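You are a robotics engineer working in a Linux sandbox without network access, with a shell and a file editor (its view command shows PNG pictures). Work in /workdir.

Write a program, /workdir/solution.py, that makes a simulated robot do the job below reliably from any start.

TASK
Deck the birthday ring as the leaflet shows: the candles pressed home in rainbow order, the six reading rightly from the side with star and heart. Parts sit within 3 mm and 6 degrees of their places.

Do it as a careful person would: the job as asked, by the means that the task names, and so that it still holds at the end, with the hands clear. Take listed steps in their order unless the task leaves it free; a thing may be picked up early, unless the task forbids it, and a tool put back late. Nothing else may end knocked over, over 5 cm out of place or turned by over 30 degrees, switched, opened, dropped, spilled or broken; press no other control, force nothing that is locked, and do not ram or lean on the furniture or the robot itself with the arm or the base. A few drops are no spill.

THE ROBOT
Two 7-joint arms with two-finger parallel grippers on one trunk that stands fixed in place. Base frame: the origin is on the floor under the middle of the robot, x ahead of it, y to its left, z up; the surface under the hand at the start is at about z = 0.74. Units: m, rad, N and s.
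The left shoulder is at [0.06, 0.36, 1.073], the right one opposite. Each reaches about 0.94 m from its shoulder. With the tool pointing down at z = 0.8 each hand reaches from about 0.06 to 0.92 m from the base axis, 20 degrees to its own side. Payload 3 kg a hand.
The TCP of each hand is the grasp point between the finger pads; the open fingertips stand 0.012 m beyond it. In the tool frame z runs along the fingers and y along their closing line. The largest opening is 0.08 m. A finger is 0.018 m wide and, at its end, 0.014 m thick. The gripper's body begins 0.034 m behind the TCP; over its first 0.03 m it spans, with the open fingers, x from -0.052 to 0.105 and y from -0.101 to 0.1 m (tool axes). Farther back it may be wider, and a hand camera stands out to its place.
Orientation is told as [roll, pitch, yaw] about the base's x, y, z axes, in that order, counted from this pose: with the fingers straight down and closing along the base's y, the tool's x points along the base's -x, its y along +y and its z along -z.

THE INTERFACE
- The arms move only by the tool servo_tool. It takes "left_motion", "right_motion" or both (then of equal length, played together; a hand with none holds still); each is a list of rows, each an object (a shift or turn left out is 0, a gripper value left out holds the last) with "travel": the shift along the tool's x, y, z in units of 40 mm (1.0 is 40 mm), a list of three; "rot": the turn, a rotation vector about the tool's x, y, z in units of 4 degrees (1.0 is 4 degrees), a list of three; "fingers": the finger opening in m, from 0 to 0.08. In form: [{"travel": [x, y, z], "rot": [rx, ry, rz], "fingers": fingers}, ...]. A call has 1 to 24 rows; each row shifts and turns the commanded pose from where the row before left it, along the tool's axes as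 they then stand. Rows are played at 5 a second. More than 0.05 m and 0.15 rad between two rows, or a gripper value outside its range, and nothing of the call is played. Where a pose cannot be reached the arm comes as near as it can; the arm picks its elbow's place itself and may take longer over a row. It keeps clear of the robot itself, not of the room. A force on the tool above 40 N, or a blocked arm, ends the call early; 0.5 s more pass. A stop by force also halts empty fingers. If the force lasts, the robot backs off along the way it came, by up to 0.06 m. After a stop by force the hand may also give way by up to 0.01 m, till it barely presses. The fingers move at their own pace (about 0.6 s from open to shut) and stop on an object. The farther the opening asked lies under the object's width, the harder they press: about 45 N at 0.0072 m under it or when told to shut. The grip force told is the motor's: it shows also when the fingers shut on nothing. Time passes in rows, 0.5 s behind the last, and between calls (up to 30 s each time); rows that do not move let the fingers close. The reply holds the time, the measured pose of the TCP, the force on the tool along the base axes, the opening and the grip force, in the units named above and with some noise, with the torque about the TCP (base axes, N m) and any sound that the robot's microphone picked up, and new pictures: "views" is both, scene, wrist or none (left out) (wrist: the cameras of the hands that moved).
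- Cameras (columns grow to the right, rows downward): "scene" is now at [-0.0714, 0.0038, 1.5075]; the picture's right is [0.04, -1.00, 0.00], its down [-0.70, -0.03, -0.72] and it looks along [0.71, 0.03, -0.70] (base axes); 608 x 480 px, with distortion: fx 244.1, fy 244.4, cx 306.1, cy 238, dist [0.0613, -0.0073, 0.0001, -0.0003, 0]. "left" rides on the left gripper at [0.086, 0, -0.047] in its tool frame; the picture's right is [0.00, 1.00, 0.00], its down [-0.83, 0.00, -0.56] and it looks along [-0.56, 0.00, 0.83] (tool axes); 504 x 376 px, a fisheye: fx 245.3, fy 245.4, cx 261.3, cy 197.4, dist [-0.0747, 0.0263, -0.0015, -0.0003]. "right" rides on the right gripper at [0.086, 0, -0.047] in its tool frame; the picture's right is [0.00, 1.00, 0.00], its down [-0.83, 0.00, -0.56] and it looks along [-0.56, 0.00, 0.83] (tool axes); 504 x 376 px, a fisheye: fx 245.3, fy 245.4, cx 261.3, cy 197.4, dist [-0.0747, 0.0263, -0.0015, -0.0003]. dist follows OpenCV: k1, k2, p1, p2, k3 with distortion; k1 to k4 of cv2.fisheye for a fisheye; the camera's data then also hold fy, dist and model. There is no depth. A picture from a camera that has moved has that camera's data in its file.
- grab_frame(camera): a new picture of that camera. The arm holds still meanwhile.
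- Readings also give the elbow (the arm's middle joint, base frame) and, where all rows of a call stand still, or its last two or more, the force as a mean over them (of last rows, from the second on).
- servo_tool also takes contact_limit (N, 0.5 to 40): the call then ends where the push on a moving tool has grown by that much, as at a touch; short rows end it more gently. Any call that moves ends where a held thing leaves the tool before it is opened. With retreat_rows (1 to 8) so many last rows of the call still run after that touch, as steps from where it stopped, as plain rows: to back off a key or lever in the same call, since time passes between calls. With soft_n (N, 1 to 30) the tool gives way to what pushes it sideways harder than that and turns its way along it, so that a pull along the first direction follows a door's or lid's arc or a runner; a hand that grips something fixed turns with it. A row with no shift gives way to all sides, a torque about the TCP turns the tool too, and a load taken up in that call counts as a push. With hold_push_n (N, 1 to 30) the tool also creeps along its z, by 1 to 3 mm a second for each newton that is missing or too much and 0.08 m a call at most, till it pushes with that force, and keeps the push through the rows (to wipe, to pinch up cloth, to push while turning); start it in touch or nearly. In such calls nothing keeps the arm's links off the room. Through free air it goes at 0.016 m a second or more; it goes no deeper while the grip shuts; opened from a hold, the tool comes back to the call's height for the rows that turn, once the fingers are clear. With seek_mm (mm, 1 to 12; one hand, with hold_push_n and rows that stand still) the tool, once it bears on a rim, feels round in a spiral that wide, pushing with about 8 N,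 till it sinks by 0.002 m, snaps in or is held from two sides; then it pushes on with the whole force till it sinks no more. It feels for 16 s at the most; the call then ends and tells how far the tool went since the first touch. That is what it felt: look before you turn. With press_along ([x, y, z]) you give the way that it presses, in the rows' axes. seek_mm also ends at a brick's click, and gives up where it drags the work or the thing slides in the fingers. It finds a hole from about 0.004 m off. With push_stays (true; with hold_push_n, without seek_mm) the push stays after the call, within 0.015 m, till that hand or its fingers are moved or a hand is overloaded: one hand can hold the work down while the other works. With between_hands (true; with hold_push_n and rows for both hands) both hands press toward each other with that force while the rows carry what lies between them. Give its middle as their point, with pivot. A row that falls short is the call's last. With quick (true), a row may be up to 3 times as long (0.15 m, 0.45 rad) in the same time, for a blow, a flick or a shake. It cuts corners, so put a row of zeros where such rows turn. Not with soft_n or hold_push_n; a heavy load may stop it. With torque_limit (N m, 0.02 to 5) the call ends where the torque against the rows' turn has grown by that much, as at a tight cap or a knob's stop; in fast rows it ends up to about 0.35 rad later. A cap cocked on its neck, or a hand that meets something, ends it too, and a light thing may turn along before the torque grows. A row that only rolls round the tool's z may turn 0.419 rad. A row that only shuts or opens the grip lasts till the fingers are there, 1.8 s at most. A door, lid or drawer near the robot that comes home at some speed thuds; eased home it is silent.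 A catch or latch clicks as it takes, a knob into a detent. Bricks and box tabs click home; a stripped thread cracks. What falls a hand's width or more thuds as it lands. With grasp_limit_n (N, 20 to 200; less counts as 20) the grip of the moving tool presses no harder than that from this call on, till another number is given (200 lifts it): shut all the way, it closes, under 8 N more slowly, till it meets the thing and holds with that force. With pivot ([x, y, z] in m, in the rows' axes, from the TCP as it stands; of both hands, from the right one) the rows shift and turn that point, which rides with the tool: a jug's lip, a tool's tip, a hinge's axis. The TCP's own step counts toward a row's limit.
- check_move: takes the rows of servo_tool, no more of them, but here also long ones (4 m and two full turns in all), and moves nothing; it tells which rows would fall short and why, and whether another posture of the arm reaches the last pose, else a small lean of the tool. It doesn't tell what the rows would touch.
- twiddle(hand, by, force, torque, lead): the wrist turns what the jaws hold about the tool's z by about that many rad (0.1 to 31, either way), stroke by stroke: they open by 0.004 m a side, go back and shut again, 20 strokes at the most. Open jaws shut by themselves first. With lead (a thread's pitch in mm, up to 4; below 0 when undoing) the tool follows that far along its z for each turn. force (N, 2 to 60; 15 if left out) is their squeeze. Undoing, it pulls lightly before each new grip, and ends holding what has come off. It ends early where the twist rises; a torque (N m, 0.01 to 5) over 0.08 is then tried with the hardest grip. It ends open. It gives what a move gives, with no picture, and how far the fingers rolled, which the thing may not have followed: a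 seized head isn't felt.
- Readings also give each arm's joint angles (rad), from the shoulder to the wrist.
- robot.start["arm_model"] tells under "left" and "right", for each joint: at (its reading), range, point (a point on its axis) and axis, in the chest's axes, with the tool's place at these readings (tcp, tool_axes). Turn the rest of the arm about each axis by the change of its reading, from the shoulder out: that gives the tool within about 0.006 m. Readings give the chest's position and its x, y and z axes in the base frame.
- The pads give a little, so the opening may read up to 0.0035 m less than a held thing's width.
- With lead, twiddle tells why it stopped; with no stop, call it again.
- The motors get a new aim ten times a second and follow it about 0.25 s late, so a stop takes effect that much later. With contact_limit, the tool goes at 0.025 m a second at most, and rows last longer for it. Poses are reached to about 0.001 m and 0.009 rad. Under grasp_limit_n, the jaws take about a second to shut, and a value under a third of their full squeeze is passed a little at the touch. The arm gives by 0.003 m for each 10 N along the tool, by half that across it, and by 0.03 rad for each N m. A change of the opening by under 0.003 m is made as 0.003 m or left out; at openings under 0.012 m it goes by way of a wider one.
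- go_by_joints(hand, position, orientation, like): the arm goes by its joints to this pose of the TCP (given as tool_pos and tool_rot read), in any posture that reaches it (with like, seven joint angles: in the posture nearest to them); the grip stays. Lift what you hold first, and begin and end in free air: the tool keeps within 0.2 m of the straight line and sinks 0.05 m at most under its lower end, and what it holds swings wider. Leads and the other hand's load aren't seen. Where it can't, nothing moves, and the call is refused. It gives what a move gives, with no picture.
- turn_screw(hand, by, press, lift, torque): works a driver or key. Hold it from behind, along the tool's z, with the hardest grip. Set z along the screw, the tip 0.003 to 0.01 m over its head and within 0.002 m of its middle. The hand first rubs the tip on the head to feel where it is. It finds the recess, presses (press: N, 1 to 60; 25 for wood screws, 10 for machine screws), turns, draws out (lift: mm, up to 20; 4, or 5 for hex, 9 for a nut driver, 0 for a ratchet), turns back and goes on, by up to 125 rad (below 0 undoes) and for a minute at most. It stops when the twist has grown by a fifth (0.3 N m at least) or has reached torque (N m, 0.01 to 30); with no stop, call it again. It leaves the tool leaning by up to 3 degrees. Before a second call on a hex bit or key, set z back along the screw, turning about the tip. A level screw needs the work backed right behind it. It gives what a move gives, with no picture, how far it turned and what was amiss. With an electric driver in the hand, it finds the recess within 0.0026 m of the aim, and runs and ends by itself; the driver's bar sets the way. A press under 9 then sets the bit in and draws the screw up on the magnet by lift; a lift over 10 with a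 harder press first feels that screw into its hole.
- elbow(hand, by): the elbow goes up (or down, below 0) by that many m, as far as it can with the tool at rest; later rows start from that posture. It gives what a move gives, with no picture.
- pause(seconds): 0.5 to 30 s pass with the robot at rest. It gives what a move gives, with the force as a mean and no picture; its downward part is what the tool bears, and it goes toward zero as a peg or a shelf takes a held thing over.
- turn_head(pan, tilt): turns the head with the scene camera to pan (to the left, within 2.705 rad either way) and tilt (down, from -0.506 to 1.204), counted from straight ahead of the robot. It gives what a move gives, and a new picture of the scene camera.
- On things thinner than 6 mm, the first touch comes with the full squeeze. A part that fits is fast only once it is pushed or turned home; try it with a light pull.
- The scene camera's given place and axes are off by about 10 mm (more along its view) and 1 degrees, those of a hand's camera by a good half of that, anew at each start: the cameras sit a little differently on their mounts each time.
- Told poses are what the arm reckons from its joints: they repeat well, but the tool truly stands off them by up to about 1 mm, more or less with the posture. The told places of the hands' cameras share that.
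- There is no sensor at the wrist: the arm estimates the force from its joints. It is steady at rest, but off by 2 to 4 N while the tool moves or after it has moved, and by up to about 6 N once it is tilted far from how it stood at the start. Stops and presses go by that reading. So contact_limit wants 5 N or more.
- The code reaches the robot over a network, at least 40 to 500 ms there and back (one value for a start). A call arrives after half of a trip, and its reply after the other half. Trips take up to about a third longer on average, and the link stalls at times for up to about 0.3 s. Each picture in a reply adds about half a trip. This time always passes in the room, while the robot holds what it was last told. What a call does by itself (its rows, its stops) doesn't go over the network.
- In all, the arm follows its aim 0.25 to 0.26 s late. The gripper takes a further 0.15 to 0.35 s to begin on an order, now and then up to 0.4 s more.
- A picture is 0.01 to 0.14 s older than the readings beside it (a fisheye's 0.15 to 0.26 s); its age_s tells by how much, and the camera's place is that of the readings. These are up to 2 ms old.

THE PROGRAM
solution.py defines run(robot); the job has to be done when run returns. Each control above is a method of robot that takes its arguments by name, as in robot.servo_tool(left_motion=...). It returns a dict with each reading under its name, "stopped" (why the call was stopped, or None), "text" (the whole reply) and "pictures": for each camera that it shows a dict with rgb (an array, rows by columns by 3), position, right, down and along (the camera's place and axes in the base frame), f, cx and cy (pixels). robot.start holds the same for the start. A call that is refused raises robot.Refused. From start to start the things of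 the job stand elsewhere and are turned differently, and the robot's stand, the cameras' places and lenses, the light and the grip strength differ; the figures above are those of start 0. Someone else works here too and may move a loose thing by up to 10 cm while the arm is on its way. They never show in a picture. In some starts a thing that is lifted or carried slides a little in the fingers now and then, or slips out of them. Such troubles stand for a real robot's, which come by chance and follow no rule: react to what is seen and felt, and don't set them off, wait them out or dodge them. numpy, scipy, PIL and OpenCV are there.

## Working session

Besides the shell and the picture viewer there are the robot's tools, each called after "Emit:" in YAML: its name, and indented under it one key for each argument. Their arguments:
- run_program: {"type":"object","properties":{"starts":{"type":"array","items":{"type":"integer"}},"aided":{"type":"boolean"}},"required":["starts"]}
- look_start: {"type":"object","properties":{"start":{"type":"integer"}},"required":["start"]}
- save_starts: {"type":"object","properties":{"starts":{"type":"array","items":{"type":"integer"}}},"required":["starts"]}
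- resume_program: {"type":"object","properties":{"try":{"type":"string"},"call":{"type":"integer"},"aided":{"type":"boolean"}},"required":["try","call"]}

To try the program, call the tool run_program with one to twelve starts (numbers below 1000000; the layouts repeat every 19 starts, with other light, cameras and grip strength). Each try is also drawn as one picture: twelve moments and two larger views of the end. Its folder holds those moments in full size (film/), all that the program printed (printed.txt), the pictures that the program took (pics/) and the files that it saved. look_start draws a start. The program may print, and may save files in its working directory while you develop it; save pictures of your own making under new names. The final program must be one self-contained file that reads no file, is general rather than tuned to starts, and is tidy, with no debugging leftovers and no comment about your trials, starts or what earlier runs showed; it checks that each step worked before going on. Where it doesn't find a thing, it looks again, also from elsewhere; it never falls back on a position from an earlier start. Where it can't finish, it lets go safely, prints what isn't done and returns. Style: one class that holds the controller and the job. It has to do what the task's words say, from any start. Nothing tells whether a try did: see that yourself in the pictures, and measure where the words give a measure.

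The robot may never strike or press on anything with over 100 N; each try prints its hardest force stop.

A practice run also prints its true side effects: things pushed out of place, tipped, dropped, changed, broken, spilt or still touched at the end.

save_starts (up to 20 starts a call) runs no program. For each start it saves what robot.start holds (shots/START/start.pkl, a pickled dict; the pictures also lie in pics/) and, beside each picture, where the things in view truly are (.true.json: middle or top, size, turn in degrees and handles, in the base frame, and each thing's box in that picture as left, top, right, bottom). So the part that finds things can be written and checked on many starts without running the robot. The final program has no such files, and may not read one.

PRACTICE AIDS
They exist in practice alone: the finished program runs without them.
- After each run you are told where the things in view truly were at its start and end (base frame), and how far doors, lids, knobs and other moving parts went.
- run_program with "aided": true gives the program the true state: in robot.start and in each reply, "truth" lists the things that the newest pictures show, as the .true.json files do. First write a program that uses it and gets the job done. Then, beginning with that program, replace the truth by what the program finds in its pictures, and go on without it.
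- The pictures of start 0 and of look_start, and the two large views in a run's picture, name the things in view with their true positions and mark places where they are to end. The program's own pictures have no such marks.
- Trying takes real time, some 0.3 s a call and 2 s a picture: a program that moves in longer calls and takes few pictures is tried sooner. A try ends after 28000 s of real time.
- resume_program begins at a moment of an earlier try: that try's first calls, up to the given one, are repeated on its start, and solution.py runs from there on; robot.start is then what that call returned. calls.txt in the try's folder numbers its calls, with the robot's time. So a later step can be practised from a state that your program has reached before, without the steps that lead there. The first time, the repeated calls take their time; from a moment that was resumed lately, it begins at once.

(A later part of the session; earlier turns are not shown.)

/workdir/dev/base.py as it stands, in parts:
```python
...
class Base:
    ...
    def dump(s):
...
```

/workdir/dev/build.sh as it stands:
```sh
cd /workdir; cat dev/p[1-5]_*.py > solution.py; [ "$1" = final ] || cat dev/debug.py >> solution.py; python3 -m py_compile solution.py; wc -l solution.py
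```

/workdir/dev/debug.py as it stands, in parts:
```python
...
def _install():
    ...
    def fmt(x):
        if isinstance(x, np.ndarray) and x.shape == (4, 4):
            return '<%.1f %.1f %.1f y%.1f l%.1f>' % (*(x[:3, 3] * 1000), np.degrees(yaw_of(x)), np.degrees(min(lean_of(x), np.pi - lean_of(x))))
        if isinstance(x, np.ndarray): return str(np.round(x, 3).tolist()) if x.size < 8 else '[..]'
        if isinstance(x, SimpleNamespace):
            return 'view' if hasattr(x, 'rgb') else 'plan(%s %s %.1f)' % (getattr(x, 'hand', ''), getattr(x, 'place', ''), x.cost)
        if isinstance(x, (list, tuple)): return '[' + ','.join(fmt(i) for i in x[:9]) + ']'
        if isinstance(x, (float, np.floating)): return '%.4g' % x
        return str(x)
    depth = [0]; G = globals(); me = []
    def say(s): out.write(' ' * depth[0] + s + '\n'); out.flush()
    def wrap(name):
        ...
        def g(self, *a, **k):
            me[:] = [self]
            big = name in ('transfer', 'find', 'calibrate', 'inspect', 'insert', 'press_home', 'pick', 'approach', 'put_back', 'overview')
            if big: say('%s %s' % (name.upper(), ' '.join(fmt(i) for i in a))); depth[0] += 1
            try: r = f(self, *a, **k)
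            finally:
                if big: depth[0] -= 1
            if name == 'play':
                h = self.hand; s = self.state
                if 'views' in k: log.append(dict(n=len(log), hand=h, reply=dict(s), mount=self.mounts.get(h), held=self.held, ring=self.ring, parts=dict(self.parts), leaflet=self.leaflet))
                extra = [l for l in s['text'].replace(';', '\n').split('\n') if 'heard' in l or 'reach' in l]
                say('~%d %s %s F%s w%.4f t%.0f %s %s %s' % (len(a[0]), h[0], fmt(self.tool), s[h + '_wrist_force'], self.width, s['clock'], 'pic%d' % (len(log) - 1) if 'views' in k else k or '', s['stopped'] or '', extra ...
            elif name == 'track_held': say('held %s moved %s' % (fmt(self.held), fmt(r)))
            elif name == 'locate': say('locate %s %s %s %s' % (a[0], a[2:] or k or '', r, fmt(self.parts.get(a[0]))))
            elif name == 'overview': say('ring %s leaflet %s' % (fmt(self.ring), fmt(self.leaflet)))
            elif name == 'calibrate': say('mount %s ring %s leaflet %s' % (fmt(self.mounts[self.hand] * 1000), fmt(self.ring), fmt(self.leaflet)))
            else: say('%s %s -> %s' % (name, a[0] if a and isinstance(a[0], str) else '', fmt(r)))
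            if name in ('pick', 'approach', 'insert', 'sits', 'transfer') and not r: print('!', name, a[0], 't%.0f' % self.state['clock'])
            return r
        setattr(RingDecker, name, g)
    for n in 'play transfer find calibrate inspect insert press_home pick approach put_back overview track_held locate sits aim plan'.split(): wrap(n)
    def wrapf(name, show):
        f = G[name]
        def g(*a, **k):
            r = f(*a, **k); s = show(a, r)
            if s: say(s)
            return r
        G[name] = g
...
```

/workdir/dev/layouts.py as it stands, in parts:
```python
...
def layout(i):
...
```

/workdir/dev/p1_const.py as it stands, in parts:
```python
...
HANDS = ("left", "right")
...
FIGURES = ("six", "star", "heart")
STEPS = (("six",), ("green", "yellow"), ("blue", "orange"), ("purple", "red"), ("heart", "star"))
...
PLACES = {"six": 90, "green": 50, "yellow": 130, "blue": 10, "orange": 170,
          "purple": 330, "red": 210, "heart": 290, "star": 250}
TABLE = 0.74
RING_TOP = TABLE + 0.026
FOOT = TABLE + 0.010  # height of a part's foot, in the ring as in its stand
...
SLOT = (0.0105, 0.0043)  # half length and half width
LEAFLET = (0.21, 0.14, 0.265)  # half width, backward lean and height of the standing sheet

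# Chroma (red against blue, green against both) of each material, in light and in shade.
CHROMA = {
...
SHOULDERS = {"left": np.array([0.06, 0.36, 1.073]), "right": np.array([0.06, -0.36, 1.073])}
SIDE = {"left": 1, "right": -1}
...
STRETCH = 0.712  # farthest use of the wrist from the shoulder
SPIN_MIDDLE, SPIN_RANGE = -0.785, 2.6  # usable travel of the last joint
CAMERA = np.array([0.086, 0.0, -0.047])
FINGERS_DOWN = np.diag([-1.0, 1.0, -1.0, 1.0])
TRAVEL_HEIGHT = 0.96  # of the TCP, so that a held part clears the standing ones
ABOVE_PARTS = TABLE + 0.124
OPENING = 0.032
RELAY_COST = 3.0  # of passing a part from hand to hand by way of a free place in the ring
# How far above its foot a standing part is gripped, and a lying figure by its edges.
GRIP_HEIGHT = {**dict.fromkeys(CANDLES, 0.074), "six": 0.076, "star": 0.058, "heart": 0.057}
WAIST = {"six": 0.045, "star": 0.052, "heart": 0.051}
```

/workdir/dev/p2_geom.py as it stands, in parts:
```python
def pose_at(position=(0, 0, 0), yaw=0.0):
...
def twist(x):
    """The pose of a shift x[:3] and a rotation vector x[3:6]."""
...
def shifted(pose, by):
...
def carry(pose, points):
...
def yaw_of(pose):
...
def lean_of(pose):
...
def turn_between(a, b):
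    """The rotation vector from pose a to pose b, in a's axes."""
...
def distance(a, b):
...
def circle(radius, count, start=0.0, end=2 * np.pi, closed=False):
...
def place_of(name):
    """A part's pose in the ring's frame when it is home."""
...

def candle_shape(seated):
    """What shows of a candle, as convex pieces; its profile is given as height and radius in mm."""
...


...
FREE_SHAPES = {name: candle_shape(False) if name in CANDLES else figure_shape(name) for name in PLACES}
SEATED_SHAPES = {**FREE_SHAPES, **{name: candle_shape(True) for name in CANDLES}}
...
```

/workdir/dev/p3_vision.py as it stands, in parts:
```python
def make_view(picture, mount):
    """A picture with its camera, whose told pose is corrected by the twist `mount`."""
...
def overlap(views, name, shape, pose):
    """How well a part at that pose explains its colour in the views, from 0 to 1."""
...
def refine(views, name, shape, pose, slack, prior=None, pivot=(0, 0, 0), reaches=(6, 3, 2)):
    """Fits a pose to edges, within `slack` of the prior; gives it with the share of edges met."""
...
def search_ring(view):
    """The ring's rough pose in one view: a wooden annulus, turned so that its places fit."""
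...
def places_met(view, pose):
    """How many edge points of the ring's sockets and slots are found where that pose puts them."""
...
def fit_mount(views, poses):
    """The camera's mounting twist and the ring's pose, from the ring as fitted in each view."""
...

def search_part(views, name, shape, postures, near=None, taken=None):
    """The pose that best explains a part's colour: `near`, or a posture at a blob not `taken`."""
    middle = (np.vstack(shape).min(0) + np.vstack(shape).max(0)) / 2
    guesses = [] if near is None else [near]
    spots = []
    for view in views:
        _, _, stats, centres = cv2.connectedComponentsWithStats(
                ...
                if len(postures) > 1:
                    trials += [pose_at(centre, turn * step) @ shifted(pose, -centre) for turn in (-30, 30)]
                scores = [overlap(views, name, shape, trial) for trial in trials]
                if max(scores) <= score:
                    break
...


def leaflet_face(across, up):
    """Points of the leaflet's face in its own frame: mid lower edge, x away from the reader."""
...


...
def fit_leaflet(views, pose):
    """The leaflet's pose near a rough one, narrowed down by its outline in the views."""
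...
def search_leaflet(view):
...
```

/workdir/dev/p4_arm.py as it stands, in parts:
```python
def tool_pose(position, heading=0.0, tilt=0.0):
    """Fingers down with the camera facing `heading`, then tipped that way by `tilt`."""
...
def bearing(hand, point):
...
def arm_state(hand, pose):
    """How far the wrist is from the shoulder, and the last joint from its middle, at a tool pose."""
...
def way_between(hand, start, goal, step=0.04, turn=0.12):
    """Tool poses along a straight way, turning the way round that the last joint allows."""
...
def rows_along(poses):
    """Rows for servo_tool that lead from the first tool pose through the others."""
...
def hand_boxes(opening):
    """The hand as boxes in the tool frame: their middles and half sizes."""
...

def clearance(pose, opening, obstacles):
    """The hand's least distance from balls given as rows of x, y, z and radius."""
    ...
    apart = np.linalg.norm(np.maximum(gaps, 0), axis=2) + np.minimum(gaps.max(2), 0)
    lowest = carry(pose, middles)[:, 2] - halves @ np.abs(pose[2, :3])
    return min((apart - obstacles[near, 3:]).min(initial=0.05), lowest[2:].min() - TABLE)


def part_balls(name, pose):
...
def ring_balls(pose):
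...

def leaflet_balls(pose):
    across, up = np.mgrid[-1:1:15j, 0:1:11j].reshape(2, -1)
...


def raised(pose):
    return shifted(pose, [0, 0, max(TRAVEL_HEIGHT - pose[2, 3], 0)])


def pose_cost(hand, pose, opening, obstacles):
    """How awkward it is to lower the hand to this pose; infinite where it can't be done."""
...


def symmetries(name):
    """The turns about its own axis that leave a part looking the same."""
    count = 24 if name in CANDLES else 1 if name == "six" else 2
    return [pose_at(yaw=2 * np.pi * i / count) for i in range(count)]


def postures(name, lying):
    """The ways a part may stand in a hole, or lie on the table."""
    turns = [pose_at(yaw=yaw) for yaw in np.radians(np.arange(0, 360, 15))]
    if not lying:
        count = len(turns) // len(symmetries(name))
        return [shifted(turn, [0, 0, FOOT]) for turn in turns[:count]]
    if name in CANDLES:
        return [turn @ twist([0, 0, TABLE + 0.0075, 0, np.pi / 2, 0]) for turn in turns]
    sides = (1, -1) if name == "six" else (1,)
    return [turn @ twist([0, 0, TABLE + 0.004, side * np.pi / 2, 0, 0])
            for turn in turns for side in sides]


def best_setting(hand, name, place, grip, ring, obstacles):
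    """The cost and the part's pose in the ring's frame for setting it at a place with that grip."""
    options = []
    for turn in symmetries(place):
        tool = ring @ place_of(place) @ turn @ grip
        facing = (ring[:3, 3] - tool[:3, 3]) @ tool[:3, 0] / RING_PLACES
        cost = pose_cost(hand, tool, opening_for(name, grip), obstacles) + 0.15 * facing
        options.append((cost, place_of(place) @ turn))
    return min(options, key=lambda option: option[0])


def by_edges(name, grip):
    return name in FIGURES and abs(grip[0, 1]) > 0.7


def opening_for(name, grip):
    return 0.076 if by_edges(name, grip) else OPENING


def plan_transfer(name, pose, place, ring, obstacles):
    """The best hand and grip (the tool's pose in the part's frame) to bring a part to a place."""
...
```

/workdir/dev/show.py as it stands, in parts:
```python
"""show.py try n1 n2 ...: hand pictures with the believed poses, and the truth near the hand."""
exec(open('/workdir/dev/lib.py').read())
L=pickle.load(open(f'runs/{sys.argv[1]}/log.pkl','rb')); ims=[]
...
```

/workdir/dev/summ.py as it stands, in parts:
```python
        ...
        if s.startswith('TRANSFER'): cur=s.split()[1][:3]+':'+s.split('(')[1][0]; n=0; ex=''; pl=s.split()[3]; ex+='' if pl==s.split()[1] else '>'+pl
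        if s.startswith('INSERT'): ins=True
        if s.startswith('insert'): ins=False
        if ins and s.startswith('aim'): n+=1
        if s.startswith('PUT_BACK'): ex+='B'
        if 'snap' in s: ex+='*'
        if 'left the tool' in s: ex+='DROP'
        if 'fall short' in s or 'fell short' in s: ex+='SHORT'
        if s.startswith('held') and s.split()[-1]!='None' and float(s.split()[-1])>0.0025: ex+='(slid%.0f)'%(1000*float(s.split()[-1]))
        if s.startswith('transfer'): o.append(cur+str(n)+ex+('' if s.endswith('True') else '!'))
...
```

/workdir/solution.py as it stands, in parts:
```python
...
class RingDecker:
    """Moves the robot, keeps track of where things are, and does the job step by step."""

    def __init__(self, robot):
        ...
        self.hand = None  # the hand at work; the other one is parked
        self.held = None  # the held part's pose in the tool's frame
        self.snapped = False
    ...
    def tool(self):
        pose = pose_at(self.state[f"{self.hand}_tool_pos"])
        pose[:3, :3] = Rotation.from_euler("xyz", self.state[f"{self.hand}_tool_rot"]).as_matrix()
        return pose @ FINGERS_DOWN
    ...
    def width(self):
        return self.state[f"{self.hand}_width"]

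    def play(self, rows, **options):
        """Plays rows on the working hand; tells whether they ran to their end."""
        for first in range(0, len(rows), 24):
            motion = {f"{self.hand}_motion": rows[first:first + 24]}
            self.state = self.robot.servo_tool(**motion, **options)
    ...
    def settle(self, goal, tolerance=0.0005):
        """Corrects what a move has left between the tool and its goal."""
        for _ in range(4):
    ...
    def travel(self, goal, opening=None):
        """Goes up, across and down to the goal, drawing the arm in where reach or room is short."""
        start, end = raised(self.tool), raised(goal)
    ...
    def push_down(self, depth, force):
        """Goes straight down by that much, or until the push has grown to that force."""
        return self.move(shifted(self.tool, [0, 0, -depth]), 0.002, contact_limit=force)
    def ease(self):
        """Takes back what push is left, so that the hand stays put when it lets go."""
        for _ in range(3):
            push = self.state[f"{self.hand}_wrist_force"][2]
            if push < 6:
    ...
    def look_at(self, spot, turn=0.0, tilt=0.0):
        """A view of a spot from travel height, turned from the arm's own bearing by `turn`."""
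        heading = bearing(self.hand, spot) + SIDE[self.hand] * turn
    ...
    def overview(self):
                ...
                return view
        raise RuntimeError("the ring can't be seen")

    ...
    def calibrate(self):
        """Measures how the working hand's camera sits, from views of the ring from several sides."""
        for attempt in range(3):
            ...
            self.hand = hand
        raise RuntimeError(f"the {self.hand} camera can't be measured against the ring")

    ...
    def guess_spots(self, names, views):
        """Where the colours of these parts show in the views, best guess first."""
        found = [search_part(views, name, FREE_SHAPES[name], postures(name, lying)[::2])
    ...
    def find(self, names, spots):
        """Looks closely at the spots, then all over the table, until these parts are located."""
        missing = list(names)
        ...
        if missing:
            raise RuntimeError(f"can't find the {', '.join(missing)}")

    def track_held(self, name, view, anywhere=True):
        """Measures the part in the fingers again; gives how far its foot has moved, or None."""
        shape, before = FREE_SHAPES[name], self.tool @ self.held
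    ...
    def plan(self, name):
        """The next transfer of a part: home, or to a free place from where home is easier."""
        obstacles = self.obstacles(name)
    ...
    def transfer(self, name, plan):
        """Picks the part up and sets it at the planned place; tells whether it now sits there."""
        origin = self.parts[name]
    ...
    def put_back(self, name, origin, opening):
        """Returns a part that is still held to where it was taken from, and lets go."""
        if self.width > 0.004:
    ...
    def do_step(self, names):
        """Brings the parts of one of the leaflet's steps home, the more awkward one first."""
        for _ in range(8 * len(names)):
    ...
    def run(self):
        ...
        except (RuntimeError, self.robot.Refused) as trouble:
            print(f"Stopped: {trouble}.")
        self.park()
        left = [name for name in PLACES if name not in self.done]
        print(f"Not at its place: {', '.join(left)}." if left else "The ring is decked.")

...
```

```bash
cd /workdir && mkdir -p dev/bak1 && cp dev/p[1-5]_*.py dev/bak1/ && python3 - <<'E'
def sub(f,a,b):
    s=open(f).read(); assert s.count(a)==1,(f,a,s.count(a)); open(f,'w').write(s.replace(a,b))
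sub('dev/p1_const.py','CAMERA = np.array([0.086, 0.0, -0.047])\n','')
sub('dev/p1_const.py','''# How far above its foot a standing part is gripped, and a lying figure by its edges.
GRIP_HEIGHT = {**dict.fromkeys(CANDLES, 0.074), "six": 0.076, "star": 0.058, "heart": 0.057}
WAIST =''','''HOVER = 0.021  # of a part over its seat, from where it is lowered with care
# Where a part is gripped: on solid wood or wax, since the pads can catch in an opening.
GRIP_POINT = {**dict.fromkeys(CANDLES, (0, 0, 0.072)), "six": (-0.0115, 0, 0.073),
              "star": (0, 0, 0.056), "heart": (0, 0, 0.055)}
# How far from its foot a lying figure is gripped by its edges.
WAIST =''')
sub('dev/p2_geom.py','''def candle_shape(seated):''','''def symmetries(name):
    """The turns about its own axis that leave a part looking the same."""
    count = 24 if name in CANDLES else 1 if name == "six" else 2
    return [pose_at(yaw=2 * np.pi * i / count) for i in range(count)]


def agrees(name, pose, due, within=0.003):
    """Whether a part is that near to where it is due, and turned from it by under 6 degrees."""
    turn = min((turn_between(due @ same, pose) for same in symmetries(name)), key=np.linalg.norm)
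    turn = turn[:2] if name in CANDLES else turn
    middle = pose_at([0, 0, 0.04])
    return distance(pose @ middle, due @ middle) < within and np.linalg.norm(turn) < np.radians(6)


def lies(pose):
    return lean_of(pose) > 0.8


def standing_postures(name):
    count = 24 // len(symmetries(name))
    return [pose_at([0, 0, FOOT], np.radians(15 * i)) for i in range(count)]


def lying_postures(name, level=TABLE):
    if name in CANDLES:
        sides = [twist([0, 0, level + 0.0075, 0, np.pi / 2, 0])]
    else:
        sides = [twist([0, 0, level + 0.004, side * np.pi / 2, 0, 0])
                 for side in ((1, -1) if name == "six" else (1,))]
    return [pose_at(yaw=np.radians(15 * i)) @ side for side in sides for i in range(24)]


def shape_of(name, pose):
    return (FREE_SHAPES if lies(pose) else SEATED_SHAPES)[name]


def candle_shape(seated):''')
s=open('dev/p4_arm.py').read()
a=s.index('def symmetries'); b=s.index('def best_setting')
s=s[:a]+s[b:]
s=s.replace('''def leaflet_balls(pose):''','''def stand_balls(name, pose):
    """The wood of the stand round the hole in which a part stands at first."""
    points = circle(0.022 if name in CANDLES else 0.034, 10) + [0, 0, 0.003]
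    return np.c_[carry(pose, points), np.full(len(points), 0.014)]


def leaflet_balls(pose):''')
s=s.replace('''def clearance(pose, opening, obstacles):''','''def lowest_corners(pose, opening):
    middles, halves = hand_boxes(opening)
    return carry(pose, middles)[:, 2] - halves @ np.abs(pose[2, :3])


def clearance(pose, opening, obstacles):''')
s=s.replace('''    lowest = carry(pose, middles)[:, 2] - halves @ np.abs(pose[2, :3])
    return min((apart - obstacles[near, 3:]).min(initial=0.05), lowest[2:].min() - TABLE)''','''    over_table = lowest_corners(pose, opening)[4:].min() - TABLE
    return min((apart - obstacles[near, 3:]).min(initial=0.05), over_table)''')
s=s.replace('''def pose_cost(hand''','''def above_parts(pose, opening):
    """That tool pose, lifted until the whole hand is above the standing parts."""
    return shifted(pose, [0, 0, max(ABOVE_PARTS - lowest_corners(pose, opening).min(), 0)])


def pose_cost(hand''')
a=s.index('def plan_transfer')
s=s[:a]+'''def grips_on(name, pose, tilt):
    """Tool poses in the part's frame, in groups that differ only by a turn about its axis."""
    if not lies(pose):
        return [[turn @ tool_pose(GRIP_POINT[name], heading, tilt) for turn in symmetries(name)]
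                for heading in ((0, np.pi) if name == "six" else (0,))]
    point, across = (GRIP_POINT[name], 0) if name in CANDLES else ((0, 0, WAIST[name]), np.pi / 2)
    underside = carry(pose, point)[2] - (0.0075 if name in CANDLES else 0.004)
    tools = [pose @ tool_pose(point, across + heading, tilt) for heading in (0, np.pi)]
    return [[np.linalg.inv(pose) @ shifted(tool, [0, 0, underside - lowest_corners(tool, 0)[0]])]
            for tool in tools if tool[2, 2] < 0]


def plan_transfer(name, pose, place, ring, obstacles):
    """The best hand and grip (the tool's pose in the part's frame) to bring a part to a place."""
    at_pick = np.vstack([obstacles, part_balls(name, pose)])
    best = SimpleNamespace(cost=np.inf)
    for tilt in sorted(np.radians(np.arange(-70, 71, 5)), key=abs):
        lean_cost = ((abs(tilt) - 0.75 * lies(pose)) / 0.35) ** 2
        for hand in HANDS if lean_cost < best.cost else ():
            for grips in grips_on(name, pose, tilt):
                picks = [pose_cost(hand, pose @ grip, opening_for(name, grip), at_pick)
                         for grip in grips]
                if min(picks) < best.cost:
                    grip = grips[np.argmin(picks)]
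                    cost, seat = best_setting(hand, name, place, grip, ring, obstacles)
                    cost += lean_cost + min(picks)
                    if cost < best.cost:
                        best = SimpleNamespace(cost=cost, hand=hand, grip=grip, place=place,
                                               seat=seat, opening=opening_for(name, grip))
    return best


'''
open('dev/p4_arm.py','w').write(s)

s=open('dev/p3_vision.py').read()
s=s.replace('''def search_part(views, name, shape, postures, near=None, taken=None):
    """The pose that best explains a part's colour: `near`, or a posture at a blob not `taken`."""
    middle = (np.vstack(shape).min(0) + np.vstack(shape).max(0)) / 2
    guesses = [] if near is None else [near]
    spots = []
''','''def search_part(views, name, postures, taken=None):
    """The pose that best explains a part's colour: one of the postures at a blob not `taken`."""
    shape = shape_of(name, postures[0])
    middle = (np.vstack(shape).min(0) + np.vstack(shape).max(0)) / 2
    guesses, spots = list(postures[:1]), []
''')
s=s.replace('''                    trials += [pose_at(centre, turn * step) @ shifted(pose, -centre) for turn in (-30, 30)]
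''','''                    trials += [pose_at(centre, turn * step) @ shifted(pose, -centre)
                               for turn in (-30, 30)]
''')
s=s.replace('''def leaflet_face(across, up):''','''def fit_part(views, name, pose, give):
    """Fits a resting part within about `give` of a pose; it leans only where its edges say so."""
    shape, spin = shape_of(name, pose), 0.1 if name in FIGURES else 1e-4
    if lies(pose):
        return refine(views, name, shape, pose, [give / 2] * 3 + [0.1, 0.1, spin], pivot=(0, 0, 0.045))
    upright, leaning = (refine(views, name, shape, pose, [give, give, 0.0006, lean, lean, spin],
                               pivot=(0, 0, 0.01), reaches=(8, 5, 3, 2)) for lean in (0.005, 0.05))
    return leaning if leaning[1] > upright[1] + 0.12 else upright


def leaflet_face(across, up):''')
open('dev/p3_vision.py','w').write(s)
E
cat > dev/p5_job.py <<'E'
class RingDecker:
    """Moves the robot, keeps track of where things are, and does the job step by step."""

    def __init__(self, robot):
        self.robot = robot
        self.state = robot.start
        self.hand = None  # the hand at work; the other one is parked
        self.mounts = {}  # each hand camera's mounting error, once measured
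        self.ring = None
        self.ring_views = []
        self.leaflet = None
        self.stands = []
        self.parts = {}  # the pose of each part that has been found
        self.seats = {}  # the poses, in the ring's frame, of those that stand in the ring
        self.held = None  # the held part's pose in the tool's frame
        self.snaps = 0
        self.pressed = set()  # the candles that were heard to snap home

    # ---------------------------------------------------------------- moving

    @property
    def tool(self):
        pose = pose_at(self.state[f"{self.hand}_tool_pos"])
        pose[:3, :3] = Rotation.from_euler("xyz", self.state[f"{self.hand}_tool_rot"]).as_matrix()
        return pose @ FINGERS_DOWN

    @property
    def width(self):
        return self.state[f"{self.hand}_width"]

    @property
    def holding(self):
        return self.held is not None and self.width > 0.004

    def play(self, rows, **options):
        """Plays rows on the working hand; tells whether they ran to their end."""
        for first in range(0, len(rows), 24):
            motion = {f"{self.hand}_motion": rows[first:first + 24]}
            self.state = self.robot.servo_tool(**motion, **options)
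            self.snaps += "snap" in self.state["text"]
            if self.state["stopped"]:
                return False
        return True

    def fingers(self, opening):
        self.play([{"fingers": opening}] + [{"travel": [0, 0, 0]}] * 2)

    def move(self, goal, step=0.04, **options):
        return self.play(rows_along([self.tool] + way_between(self.hand, self.tool, goal, step)),
                         **options)

    def settle(self, goal, tolerance=0.0006):
        """Corrects what a move has left between the tool and its goal."""
        for _ in range(4):
            if distance(self.tool, goal) < tolerance:
                break
            if not self.move(goal, 0.01):
                return False
        return distance(self.tool, goal) < 0.005

    def travel(self, goal, opening=None):
        """Goes up, across and down to the goal, drawing the arm in where reach or room is short."""
        start, end = raised(self.tool), raised(goal)
        leaflet = np.zeros((0, 4)) if self.leaflet is None else leaflet_balls(self.leaflet)
        for back in np.arange(0, 0.21, 0.04):
            stops = [self.tool, start, self.drawn_in(start, back), self.drawn_in(end, back), end, goal]
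            legs = [way_between(self.hand, a, b) if not np.allclose(a, b) else []
                    for a, b in zip(stops, stops[1:])]
            if all(arm_state(self.hand, pose)[0] < STRETCH and clearance(pose, 0.08, leaflet) > 0.015
                   for pose in legs[2][:-1]):
                break
        rows = rows_along(stops[:1] + sum(legs, []))
        if opening is not None and rows:
            rows[min(len(legs[0]), len(rows) - 1)]["fingers"] = opening
        return self.play(rows) and self.settle(goal, 0.004)

    def drawn_in(self, pose, by):
        return shifted(pose, circle(-by, 1, bearing(self.hand, pose[:3, 3]))[0])

    def park(self):
        """Takes the working hand out to its side, clear of the other one and of the head's view."""
        if self.hand is not None:
            side = SIDE[self.hand]
            self.travel(tool_pose([0.36, side * 0.56, 1.06], side * 0.3), 0.08)

    def use(self, hand):
        if hand != self.hand:
            self.park()
            self.hand = hand
        if hand not in self.mounts:
            self.calibrate()

    def push_down(self, depth, force):
        """Goes straight down by that much, or until the push has grown to that force."""
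        return self.move(shifted(self.tool, [0, 0, -depth]), 0.002, contact_limit=force)

    def ease(self):
        """Takes back what push is left, so that the hand stays put when it lets go."""
        for _ in range(3):
            push = self.state[f"{self.hand}_wrist_force"][2]
            if push < 6:
                break
            self.move(shifted(self.tool, [0, 0, (push - 2) / ARM_STIFFNESS]))

    # ---------------------------------------------------------------- seeing

    def look(self):
        self.play([{"travel": [0, 0, 0]}], views="wrist")
        return make_view(self.state["pictures"][self.hand], self.mounts.get(self.hand, np.zeros(6)))

    def look_at(self, spot, turn=0.0, tilt=0.0):
        """A view of a spot from travel height, turned from the arm's own bearing by `turn`."""
        heading = bearing(self.hand, spot) + SIDE[self.hand] * turn
        back = circle(0.04 + 0.25 * tilt, 1, heading)[0]
        pose = tool_pose([*(spot - back)[:2], TRAVEL_HEIGHT], heading, tilt)
        leaflet = leaflet_balls(self.leaflet)
        for _ in range(40):
            if arm_state(self.hand, pose)[0] < 0.69 and clearance(pose, 0.08, leaflet) > 0.035:
                break
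            pose = self.drawn_in(pose, 0.01)
        self.travel(pose, 0.08)
        return self.look()

    def overview(self):
        """Parks the hand, and gives the head camera's view with the ring's rough pose in it."""
        self.park()
        for pan in (None, 0.25, -0.25, 0.0):
            reply = (self.robot.grab_frame(camera="scene") if pan is None
                     else self.robot.turn_head(pan=pan, tilt=0.8))
            view = make_view(reply["pictures"]["scene"], np.zeros(6))
            ring, met = refine([view], "ring", None, search_ring(view),
                               [0.02, 0.02, 0.02, 1e-3, 1e-3, 0.1], reaches=(3, 2, 2))
            if met > 0.35:
                view.pose = shifted(view.pose, [0, 0, RING_TOP - ring[2, 3]])
                return view, ring
        raise RuntimeError("the ring can't be seen")

    def set_ring(self, seen):
        self.ring = pose_at([*seen[:2, 3], RING_TOP], yaw_of(seen))
        for name, seat in self.seats.items():
            self.parts[name] = self.ring @ seat

    def fit_ring(self, view, anywhere=True):
        """The ring's pose as this view shows it, or None; may look all over, should it have moved."""
        level = [0.003, 0.005, 0.005] if self.hand in self.mounts else [0.02, 0.02, 0.02]
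        slack = [0.01, 0.01, *level, 0.1]
        pose, met = refine([view], "ring", None, self.ring, slack, reaches=(12, 6, 3, 2))
        if anywhere and met < 0.7:
            other = refine([view], "ring", None, search_ring(view), slack)
            if places_met(view, other[0]) > 1.15 * places_met(view, pose) + 5:
                pose, met = other
        return pose if met > (0.45 if anywhere else 0.3) and places_met(view, pose) > 25 else None

    def calibrate(self):
        """Measures how the working hand's camera sits, from views of the ring from several sides."""
        for attempt in range(3):
            views = [self.look_at(self.ring[:3, 3], turn + 0.15 * attempt, tilt)
                     for turn, tilt in ((-1.4, 0), (-0.3, 0.35), (0.3, -0.12), (1.2, 0))]
            poses = [self.fit_ring(view) for view in views]
            if all(pose is not None for pose in poses):
                mount, ring, errors = fit_mount(views, poses)
                if max(errors) < 1.5:
                    self.mounts[self.hand] = mount
                    self.set_ring(ring)
                    self.leaflet = fit_leaflet(views, self.leaflet)
                    self.ring_views = views
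                    return
            self.set_ring(self.overview()[1])
        raise RuntimeError(f"the {self.hand} camera can't be measured against the ring")

    def locate(self, name, views, *ways):
        """Looks for a part in one of these sets of postures; notes its pose if it is there."""
        twin = self.parts.get({"star": "yellow", "yellow": "star"}.get(name))
        pose, score = max((search_part(views, name, postures, twin) for postures in ways),
                          key=lambda found: found[1])
        if score < 0.4:
            return False
        pose, met = fit_part(views, name, pose, 0.01)
        if met < 0.35 or overlap(views, name, shape_of(name, pose), pose) < 0.45:
            return False
        self.parts[name] = pose
        self.seats.pop(name, None)
        if any(distance(pose, self.ring @ place_of(place)) < 0.006 for place in PLACES):
            self.seats[name] = np.linalg.inv(self.ring) @ pose
        return True

    def guess_spots(self, names, views):
        """Where the colours of these parts show in the views, best guess first."""
        found = [search_part(views, name, postures(name)[::2])
                 for name in names for postures in (standing_postures, lying_postures)]
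        found.sort(key=lambda pair: -pair[1])
        return [carry(pose, [0, 0, 0.04]) for pose, score in found if score > 0.2]

    def search_spot(self, spot, missing):
        """Views a spot from two sides, notes what stands there, and gives what is still missing."""
        self.use(min(HANDS, key=lambda hand: np.linalg.norm(spot - SHOULDERS[hand])
                     - 0.12 * (hand == self.hand)))
        views = [self.look_at(spot, turn) for turn in (0.7, -0.7)]
        ring = self.fit_ring(views[1])
        if ring is not None and distance(ring, self.tool) < 0.25:
            self.set_ring(ring)
        for name, pose in list(self.parts.items()):
            if name not in self.seats and distance(pose, pose_at(spot)) < 0.2:
                self.locate(name, views, standing_postures(name))
        levels = np.linspace(TABLE, RING_TOP, 3)
        return views, [name for name in missing
                       if not self.locate(name, views, standing_postures(name))
                       and not self.locate(name, views, *(lying_postures(name, z) for z in levels))]

    def find(self, names, spots):
        """Looks closely at the spots, then all over the table, until these parts are located."""
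        missing = list(names)
        for name in missing:
            self.parts.pop(name, None)
            self.seats.pop(name, None)
        sweep = [np.array([x, y, TABLE]) for y in (0.4, 0.13, -0.13, -0.4) for x in (0.75, 0.45)]
        spots, visited, asked_head = list(spots), [], False
        while missing and len(visited) < 16:
            if not spots and not asked_head:
                spots, asked_head = self.guess_spots(missing, self.overview()[:1])[:3], True
            if not spots and not sweep:
                break
            spot = (spots or sweep).pop(0)
            if all(np.linalg.norm((spot - other)[:2]) > 0.04 for other in visited):
                visited.append(spot)
                views, missing = self.search_spot(spot, missing)
                spots = self.guess_spots(missing, views)[:1] + spots
        if missing:
            raise RuntimeError(f"can't find the {', '.join(missing)}")

    def track_held(self, name, view, anywhere=True):
        """Measures the part in the fingers again; gives how far its foot has moved, or None."""
        shape, before = FREE_SHAPES[name], self.tool @ self.held
        pinch = np.linalg.inv(self.held)[:3, 3]
        pose, met = refine([view], name, shape, before, [0.0006, 0.0006, 0.0002] + [0.006] * 3,
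                           pivot=pinch, reaches=(4, 3, 2))
        if anywhere:
            guesses = [before @ pose_at([0, 0, -slide]) for slide in np.arange(-0.012, 0.04, 0.002)]
            guess = max(guesses, key=lambda guess: overlap([view], name, shape, guess))
            slid = refine([view], name, shape, guess, [0.0006, 0.0006, 0.02] + [0.03] * 3,
                          before, pinch, (10, 5, 3, 2))
            if overlap([view], name, shape, slid[0]) > overlap([view], name, shape, pose) + 0.02:
                pose, met = slid
        if not self.holding or met < 0.3:
            return None
        self.held = np.linalg.inv(self.tool) @ pose
        return distance(pose, before)

    def shows_seated(self, name, view):
        """Whether a view shows the part at its seat in the ring."""
        ring = self.fit_ring(view)
        if ring is None:
            return False
        self.set_ring(ring)
        due, spin = ring @ self.seats[name], 0.1 if name in FIGURES else 1e-4
        pose, met = refine([view], name, SEATED_SHAPES[name], due,
                           [0.001, 0.001, 0.005, 0.05, 0.05, spin])
        return met > 0.3 and agrees(name, pose, due)

    # ---------------------------------------------------------------- handling one part

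    def obstacles(self, name):
        return np.vstack([ring_balls(self.ring), leaflet_balls(self.leaflet), *self.stands]
                         + [part_balls(other, pose) for other, pose in self.parts.items()
                            if other != name])

    def plan(self, name):
        """The next transfer of a part: home, or to a free place from where home is easier."""
        obstacles = self.obstacles(name)
        best = plan_transfer(name, self.parts[name], name, self.ring, obstacles)
        total = best.cost
        for place in CANDLES if name in CANDLES else FIGURES:
            free = all(distance(seat, place_of(place)) > 0.02 for seat in self.seats.values())
            if total > RELAY_COST and place != name and free:
                first = plan_transfer(name, self.parts[name], place, self.ring, obstacles)
                if first.cost + RELAY_COST < total:
                    second = plan_transfer(name, self.ring @ first.seat, name, self.ring, obstacles)
                    if first.cost + second.cost + RELAY_COST < total:
                        best, total = first, first.cost + second.cost + RELAY_COST
        best.cost = total
        return best

    def let_go(self, opening):
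        self.ease()
        self.fingers(opening)
        self.held = None
        self.move(above_parts(self.tool, opening), 0.015)

    def reach_for(self, name, plan):
        """Brings the open fingers round the part, after a last look; gives its pose, or None."""
        planned = self.parts[name]
        if not (self.travel(above_parts(planned @ plan.grip, plan.opening), plan.opening)
                and self.locate(name, [self.look()], [planned])):
            return None
        pose = min((self.parts[name] @ turn for turn in symmetries(name)),
                   key=lambda turned: np.linalg.norm(turn_between(turned, planned)))
        if distance(pose, planned) > 0.008 or np.linalg.norm(turn_between(pose, planned)) > 0.2:
            return None
        goal = pose @ plan.grip
        self.settle(above_parts(goal, plan.opening), 0.001)
        self.move(goal, 0.005, contact_limit=8)
        return pose if distance(self.tool, goal) < 0.004 and self.settle(goal, 0.001) else None

    def pick(self, name, plan):
        """Takes the part and lifts it to travel height; tells whether it is firmly in the fingers."""
        self.use(plan.hand)
        pose = self.reach_for(name, plan)
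        if pose is not None:
            self.fingers(0.0)
        thickness = 0.015 if name in CANDLES else 0.052 if by_edges(name, plan.grip) else 0.008
        if pose is None or abs(self.width - thickness) > 0.004 + 0.05 * thickness:
            self.let_go(plan.opening)
            return False
        self.parts[name] = pose = fit_part([self.look()], name, pose, 0.002)[0]
        self.held = np.linalg.inv(self.tool) @ pose
        self.seats.pop(name, None)
        if not lies(pose):
            self.move(shifted(self.tool, HOVER * pose[:3, 2]), 0.007)
        self.move(raised(self.tool), 0.015)
        slid = self.track_held(name, self.look())
        if slid is None or slid > 0.005 + 0.005 * lies(pose):
            self.put_back(name, plan)
        return self.holding

    def aim(self, name, plan, anywhere=False):
        """The tool pose at which the part hovers over its place, from a fresh look; or None."""
        view = self.look()
        ring = self.fit_ring(view, anywhere)
        if self.track_held(name, view, anywhere) is None or ring is None:
            return None
        self.set_ring(ring)
        hover = self.ring @ plan.seat
        hover[:3, 3] = carry(ring, plan.seat[:3, 3] + [0, 0, HOVER])
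        return hover @ np.linalg.inv(self.held)

    def approach(self, name, plan):
        """Carries the part until it hovers over its place, following the ring if that has moved."""
        for _ in range(4):
            grip = np.linalg.inv(self.held)
            cost, plan.seat = best_setting(self.hand, name, plan.place, grip, self.ring,
                                           self.obstacles(name))
            if cost == np.inf or not self.holding:
                return False
            arrived = self.travel(raised(self.ring @ plan.seat @ grip))
            goal = self.aim(name, plan, anywhere=True)
            if arrived and goal is not None and np.linalg.norm((goal - self.tool)[:2, 3]) < 0.015:
                if (self.move(shifted(goal, [0, 0, 0.03]), 0.03)
                        and self.move(goal, 0.005, contact_limit=8)):
                    return True
        return False

    def lower(self, aim):
        """Lowers the part from where `aim` has it hover, trying nearby where it meets a rim."""
        for offset in [np.zeros(3)] * 2 + list(circle(0.0015, 4)) + list(circle(0.0025, 6)):
            goal = aim()
            if goal is None or not self.holding:
                return False
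            self.settle(shifted(goal, offset))
            self.push_down(HOVER - 0.003, 8)
            if goal[2, 3] - self.tool[2, 3] > HOVER - 0.008:
                return self.holding
            self.move(goal, 0.01)
        return False

    def put_back(self, name, plan):
        """Returns a part that is still held to where it was taken from, and lets go."""
        if self.holding:
            origin = self.parts[name]
            origin = origin if lies(origin) else pose_at(origin[:3, 3], yaw_of(origin))
            hover = shifted(origin, [0, 0, HOVER]) @ np.linalg.inv(self.held)
            self.travel(shifted(hover, [0, 0, 0.02]))
            self.lower(lambda: hover)
        self.let_go(plan.opening)

    def press_held(self, name):
        """Pushes the held part to the bottom of its hole: a candle until it snaps or slides."""
        snaps, bottom = self.snaps, self.tool[2, 3] - 0.003
        for force in (15, 22, 29) if name in CANDLES else (8,):
            if self.snaps == snaps and self.tool[2, 3] > bottom - 0.005:
                self.push_down(self.tool[2, 3] - bottom + 0.003 + force / ARM_STIFFNESS, force)
                self.ease()
        if self.snaps > snaps:
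            self.pressed.add(name)

    def press_from_above(self, name):
        """Presses a candle that stands in its socket home with the tips of the shut fingers."""
        plan = plan_transfer(name, self.parts[name], name, self.ring, self.obstacles(name))
        if plan.cost == np.inf:
            return
        self.use(plan.hand)
        tool = self.parts[name] @ plan.grip
        tool = shifted(tool, carry(self.parts[name], [0, 0, 0.11]) - carry(tool, [0, 0, 0.012]))
        if not (self.travel(shifted(tool, [0, 0, 0.02]), 0.0) and self.settle(tool)):
            return
        snaps = self.snaps
        for force in (20, 28, 35):
            if self.snaps == snaps:
                self.push_down(self.tool[2, 3] - tool[2, 3] + 0.018 + force / ARM_STIFFNESS, force)
        if self.snaps > snaps:
            self.pressed.add(name)
        self.move(shifted(tool, [0, 0, 0.02]), 0.015)

    def transfer(self, name, plan):
        """Picks the part up and sets it at the planned place; tells whether it now sits there."""
        if not self.pick(name, plan):
            return False
        if not any(self.approach(name, plan) and self.lower(lambda: self.aim(name, plan))
                   for _ in range(2)):
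            self.put_back(name, plan)
            return False
        if plan.place == name:
            self.press_held(name)
        self.let_go(plan.opening)
        self.seats[name] = plan.seat
        self.set_ring(self.ring)
        return self.shows_seated(name, self.look()) or name in self.pressed

    # ---------------------------------------------------------------- the job

    def is_home(self, name):
        return name in self.seats and agrees(name, self.seats[name], place_of(name), 0.006)

    def survey(self):
        for hand in HANDS:
            self.park()
            self.hand = hand
        view, ring = self.overview()
        self.set_ring(ring)
        self.leaflet = search_leaflet(view)
        self.calibrate()
        for group in (CANDLES, FIGURES):
            spots = self.guess_spots(group, self.ring_views)
            self.find(group, [np.median(spots, 0)] if spots else [])
        self.stands = [stand_balls(name, pose) for name, pose in self.parts.items() if not lies(pose)]

    def do_step(self, names):
        """Brings the parts of one of the leaflet's steps home, the more awkward one first."""
        for _ in range(10 * len(names)):
            plans = {name: self.plan(name) for name in names if not self.is_home(name)}
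            possible = [name for name in plans if plans[name].cost < np.inf]
            if not possible:
                break
            name = max(possible, key=lambda part: round(plans[part].cost / RELAY_COST))
            if not self.transfer(name, plans[name]):
                self.find([name], [self.tool[:3, 3], self.parts[name][:3, 3]])
            if name in CANDLES and self.is_home(name) and name not in self.pressed:
                self.press_from_above(name)
        left = [name for name in names if not self.is_home(name)]
        if left:
            raise RuntimeError(f"found no way to set the {' and the '.join(left)}")

    def inspect(self):
        """Looks the ring over from two sides, and finds the parts that don't show at their places."""
        views = [self.look_at(self.ring[:3, 3], turn) for turn in (0.7, -0.7)]
        amiss = [name for name in PLACES if not any(self.shows_seated(name, view) for view in views)]
        self.find(amiss, [self.parts[name][:3, 3] for name in amiss])
        self.pressed = {name for name in self.pressed if self.is_home(name)}

    def report(self):
        astray = [name for name in PLACES if not self.is_home(name)]
        loose = [name for name in CANDLES if self.is_home(name) and name not in self.pressed]
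        if astray:
            print(f"Not at its place: {', '.join(astray)}.")
        if loose:
            print(f"Not heard to snap home: {', '.join(loose)}.")
        if not astray and not loose:
            print("The ring is decked.")

    def run(self):
        try:
            self.survey()
            for _ in range(3):
                for names in STEPS:
                    self.do_step(names)
                self.inspect()
                if all(self.is_home(name) for name in PLACES):
                    break
        except (RuntimeError, self.robot.Refused) as trouble:
            print(f"Stopped: {trouble}.")
            if self.holding:
                self.push_down((self.tool @ self.held)[2, 3] - TABLE, 8)
                self.let_go(0.08)
        self.park()
        self.report()


def run(robot):
    RingDecker(robot).run()
E
python3 - <<'E'
def sub(f,a,b):
    s=open(f).read(); assert s.count(a)==1,(f,a,s.count(a)); open(f,'w').write(s.replace(a,b))
sub('/workdir/dev/p1_const.py','FINGERS_DOWN =','ARM_STIFFNESS = 1800  # N/m\nFINGERS_DOWN =')
f='/workdir/dev/debug.py'
sub(f,"'inspect', 'insert', 'press_home', 'pick'","'inspect', 'lower', 'press_held', 'press_from_above', 'pick'")
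sub(f,"inspect insert press_home pick","inspect lower press_held press_from_above pick")
sub(f,"locate sits aim","locate shows_seated aim")
sub(f,"('pick', 'approach', 'insert', 'sits', 'transfer') and not r: print('!', name, a[0],","('approach', 'lower', 'transfer') and not r: print('!', name, a[0] if name != 'lower' else '',")
sub(f,"(a[0], a[2:] or k or '', r,","(a[0], len(a) - 2, r,")
sub(f,"say('ring %s leaflet %s' % (fmt(self.ring), fmt(self.leaflet)))","say('ring %s' % fmt(r[1]))")
sub(f,"        return str(x)\n","        return '' if callable(x) else str(x)\n")
f='/workdir/dev/summ.py'
sub(f,"s.startswith('INSERT')","s.startswith(('INSERT','LOWER'))"); sub(f,"s.startswith('insert')","s.startswith(('insert','lower'))")
sub(f,"ins and s.startswith('aim')","ins and 'contact_limit' in s")
sub(f,"        if 'snap' in s: ex+='*'\n","        if 'snap' in s: ex+='*'\n        if s.startswith('press_from_above'): o.append('TOP'+ex[-1:])\n        if s.startswith('shows_seated') and s.endswith('False'): o.append('?'+s.split()[1])\n")
E
cat > dev/plantest.py <<'E'
exec(open('/workdir/dev/lib.py').read())
W=pickle.load(open('dev/worlds.pkl','rb'))
for f in sorted(glob.glob('runs/01[0-9]_*/log.pkl')+glob.glob('runs/0[2-9][0-9]_*/log.pkl')) if 'u' in sys.argv else []:
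    i=int(f.split('start')[1].split('/')[0])%19
    try: W[i]=(W[i][0],pickle.load(open(f,'rb'))[12]['leaflet'],W[i][2])
    except Exception: pass
for i in range(19):
    b=layout(i)
    if 'leaflet' in b:
        y=np.radians(b['leaflet']['yaw']+90); c=b['leaflet']['centre']; W[i]=(W[i][0],pose_at([c[0]-.0975*np.cos(y),c[1]-.0975*np.sin(y),0],y),W[i][2])
pickle.dump(W,open('dev/worlds.pkl','wb'))
for i,(ring,l,parts) in W.items():
    d=RingDecker(SimpleNamespace(start={})); d.ring,d.leaflet,d.parts=ring,l,dict(parts); o=f'{i}'; t0=time.time(); skip=set()
    d.stands=[stand_balls(n,p) for n,p in parts.items()]
    for names in STEPS:
        for _ in range(5):
            plans={n:d.plan(n) for n in names if not d.is_home(n) and n not in skip}
            if not plans: break
            n=max(plans,key=lambda p:round(min(plans[p].cost,99)/RELAY_COST)); p=plans[n]
            if p.cost==np.inf: o+=f' {n} NONE'; skip.add(n); continue
            tool=ring@p.seat@p.grip; d.seats[n]=p.seat; d.set_ring(ring)
            o+=f" {n[:3]}{'>'+p.place if p.place!=n else ''} {p.hand[0]}{-np.degrees(np.arcsin(tool[2,0])):.0f}"+(f"(c{p.cost:.1f} s{arm_state(p.hand,tool)[0]:.3f})" if p.cost>2.5 else '')
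    print(o.replace('-0',''),round(time.time()-t0,1))
E
sh dev/build.sh; python3 dev/plantest.py u
```

```text
1257 solution.py
0 six l gre r yel l15 ora l20 blu r red l20(c3.0 s0.672) pur r10 hea l sta l5 1.0
1 six l10 gre>red r(c3.4 s0.654) gre l5 yel l10 blu l15 ora r5 pur r25(c2.7 s0.700) red r hea l5 sta l 2.3
2 six l10 gre r yel l blu r ora l5 pur l red l hea l5 sta l 0.8
3 six r10 gre r yel r blu r ora r pur r red r hea l sta r 0.6
4 six>heart l10(c4.2 s0.586) six r-5 gre r yel r10 ora r20 blu r red r20 pur r hea l sta l5 0.8
5 six l-10 gre r yel l blu l ora r pur l5 red r hea l sta l10 0.7
6 six r10 gre r yel r blu r ora r pur r red r hea r5 sta r-5 0.5
7 six l20 gre r10 yel r15 blu r ora r pur r5 red r5 hea l5 sta l10 0.7
8 six l10 gre r yel r5 ora r20 blu r red r25(c2.8 s0.699) pur r5 sta l20 hea l5 0.9
9 six l10 gre r yel l blu r ora l pur r red l hea l5 sta l 0.6
10 six l10 gre r yel r blu r ora r pur r red r hea l5 sta l 0.5
11 six l-10 gre r yel l blu l5 ora r pur l red r hea l-5 sta l5 0.5
12 six r-10 gre r yel r blu r ora r pur r red r hea l sta l5 0.7
13 six l10 gre r yel l10 blu r ora r5 pur r red r hea l5 sta l 0.7
14 six l-10 gre r yel r blu r ora r pur r red r10 star NONE hea l 0.6
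15 six l5 gre r yel r blu r ora r5 pur r red r5 hea l sta l 0.7
16 six l5 gre r yel r10 ora r20 blu r red r25 pur r5 hea l sta l5 0.7
17 six l10 gre r yel r blu r ora r pur r red r hea l5 sta l 0.6
18 six l-10 gre r yel r blu r ora r pur r5 red r5 hea l sta l5 0.6
```

```bash
cd /workdir && cat > /tmp/b.py <<'E'
exec(open('/workdir/dev/lib.py').read())
W=pickle.load(open('dev/worlds.pkl','rb'))
ring,l,parts=W[14]; name='star'; print(l[:2,3],np.degrees(yaw_of(l)),parts[name][:3,3])
for turn in symmetries(name):
    for tilt in (-40,-30,-20,-10,0,10,20,30,40):
        grip=tool_pose(GRIP_POINT[name],0,np.radians(tilt)); t=parts[name]@turn@grip
        print(round(np.degrees(yaw_of(turn))),tilt,np.round(arm_state('left',t),3),np.round(arm_state('left',raised(t)),3),'self %.3f heart %.3f leaf %.3f %.3f'%(clearance(t,OPENING,part_balls(name,parts[name])),clearance(t,OPENING,part_balls('heart',parts['heart'])),clearance(t,OPENING,leaflet_balls(l)),clearance(raised(t),OPENING,leaflet_balls(l))))
E
python3 /tmp/b.py
```

```text
[ 0.84 -0.01] 1.7761691649055502 [0.83 0.28 0.75]
0 -40 [0.8  1.47] [0.81 1.56] self 0.014 heart 0.013 leaf -0.018 0.020
0 -30 [0.77 1.46] [0.78 1.52] self 0.014 heart 0.015 leaf -0.018 0.025
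0 -20 [0.74 1.46] [0.75 1.5 ] self 0.014 heart 0.017 leaf -0.018 0.032
0 -10 [0.71 1.47] [0.72 1.5 ] self 0.014 heart 0.020 leaf -0.018 0.040
0 0 [0.69 1.5 ] [0.69 1.5 ] self 0.014 heart 0.022 leaf -0.018 0.047
0 10 [0.66 1.55] [0.66 1.53] self 0.014 heart 0.020 leaf -0.017 0.050
0 20 [0.64 1.63] [0.64 1.57] self 0.014 heart 0.017 leaf -0.014 0.050
0 30 [0.62 1.73] [0.61 1.64] self 0.014 heart 0.015 leaf -0.009 0.050
0 40 [0.61 1.86] [0.6  1.72] self 0.014 heart 0.013 leaf -0.004 0.050
180 -40 [ 0.61 -1.28] [ 0.6  -1.42] self 0.014 heart 0.013 leaf -0.004 0.050
180 -30 [ 0.62 -1.41] [ 0.61 -1.51] self 0.014 heart 0.015 leaf -0.009 0.050
180 -20 [ 0.64 -1.51] [ 0.64 -1.57] self 0.014 heart 0.017 leaf -0.014 0.050
180 -10 [ 0.66 -1.59] [ 0.66 -1.61] self 0.014 heart 0.020 leaf -0.017 0.050
180 0 [ 0.69 -1.64] [ 0.69 -1.64] self 0.014 heart 0.022 leaf -0.018 0.047
180 10 [ 0.71 -1.67] [ 0.72 -1.65] self 0.014 heart 0.020 leaf -0.018 0.040
180 20 [ 0.74 -1.68] [ 0.75 -1.64] self 0.014 heart 0.017 leaf -0.018 0.032
180 30 [ 0.77 -1.68] [ 0.78 -1.62] self 0.014 heart 0.015 leaf -0.018 0.025
180 40 [ 0.8  -1.67] [ 0.81 -1.58] self 0.014 heart 0.013 leaf -0.018 0.020
```

```bash
cd /workdir && python3 - <<'E'
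s=open('dev/p4_arm.py').read()
a=s.index('def leaflet_balls'); b=s.index('def raised')
s=s[:a]+'''def leaflet_balls(pose):
    """Large balls behind the leaflet's face, and small ones along its edges and its prop's."""
    half, depth, height = LEAFLET
    slant = np.hypot(depth, height)
    across, up = np.mgrid[0.026 - half:half - 0.026:13j, 0.02:slant - 0.026:10j].reshape(2, -1)
    face = leaflet_face(across, up) + 0.021 * np.array([height, 0, -depth]) / slant
    top = leaflet_face(np.array([-half, half]), slant)
    feet = [leaflet_face(np.array([-half, half]), 0.0) + [back, 0, 0] for back in (0, LEAFLET_PROP)]
    edges = np.vstack([np.linspace(*top, 32)] + [np.linspace(top, f, 24).reshape(-1, 3) for f in feet])
    return np.vstack([np.c_[carry(pose, points), np.full(len(points), radius)]
                      for points, radius in ((face, 0.03), (edges, 0.003))])


'''+s[b:]
open('dev/p4_arm.py','w').write(s)
s=open('dev/p1_const.py').read()
s=s.replace("of the standing sheet\n","of the standing sheet\nLEAFLET_PROP = 0.193  # how far behind its lower edge the prop stands\n")
open('dev/p1_const.py','w').write(s)
E
sh dev/build.sh; python3 dev/plantest.py | grep -E "^(0|1|4|11|14) "; python3 /tmp/b.py | head -10
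```

```text
1264 solution.py
0 six l gre r yel l15 ora l20 blu r red l20(c3.0 s0.672) pur r10 hea l sta l5 1.1
1 six l10 gre>red r(c3.4 s0.654) gre l5 yel l10 blu l15 ora r5 pur r25(c2.7 s0.700) red r hea l5 sta l 2.5
4 six>heart l10(c4.2 s0.586) six r-5 gre r yel r10 ora r20 blu r red r20 pur r hea l sta l5 0.9
11 six l-10 gre r yel l blu l5 ora r pur l red r hea l-5 sta l5 0.6
14 six l-10 gre r yel r blu r ora r pur r red r10 star NONE hea l 0.8
[ 0.84 -0.01] 1.7761691649055502 [0.83 0.28 0.75]
0 -40 [0.8  1.47] [0.81 1.56] self 0.014 heart 0.013 leaf -0.004 0.027
0 -30 [0.77 1.46] [0.78 1.52] self 0.014 heart 0.015 leaf -0.006 0.031
0 -20 [0.74 1.46] [0.75 1.5 ] self 0.014 heart 0.017 leaf -0.007 0.038
0 -10 [0.71 1.47] [0.72 1.5 ] self 0.014 heart 0.020 leaf -0.008 0.046
0 0 [0.69 1.5 ] [0.69 1.5 ] self 0.014 heart 0.022 leaf -0.007 0.050
0 10 [0.66 1.55] [0.66 1.53] self 0.014 heart 0.020 leaf -0.005 0.050
0 20 [0.64 1.63] [0.64 1.57] self 0.014 heart 0.017 leaf -0.001 0.050
0 30 [0.62 1.73] [0.61 1.64] self 0.014 heart 0.015 leaf 0.001 0.050
0 40 [0.61 1.86] [0.6  1.72] self 0.014 heart 0.013 leaf 0.003 0.050
```

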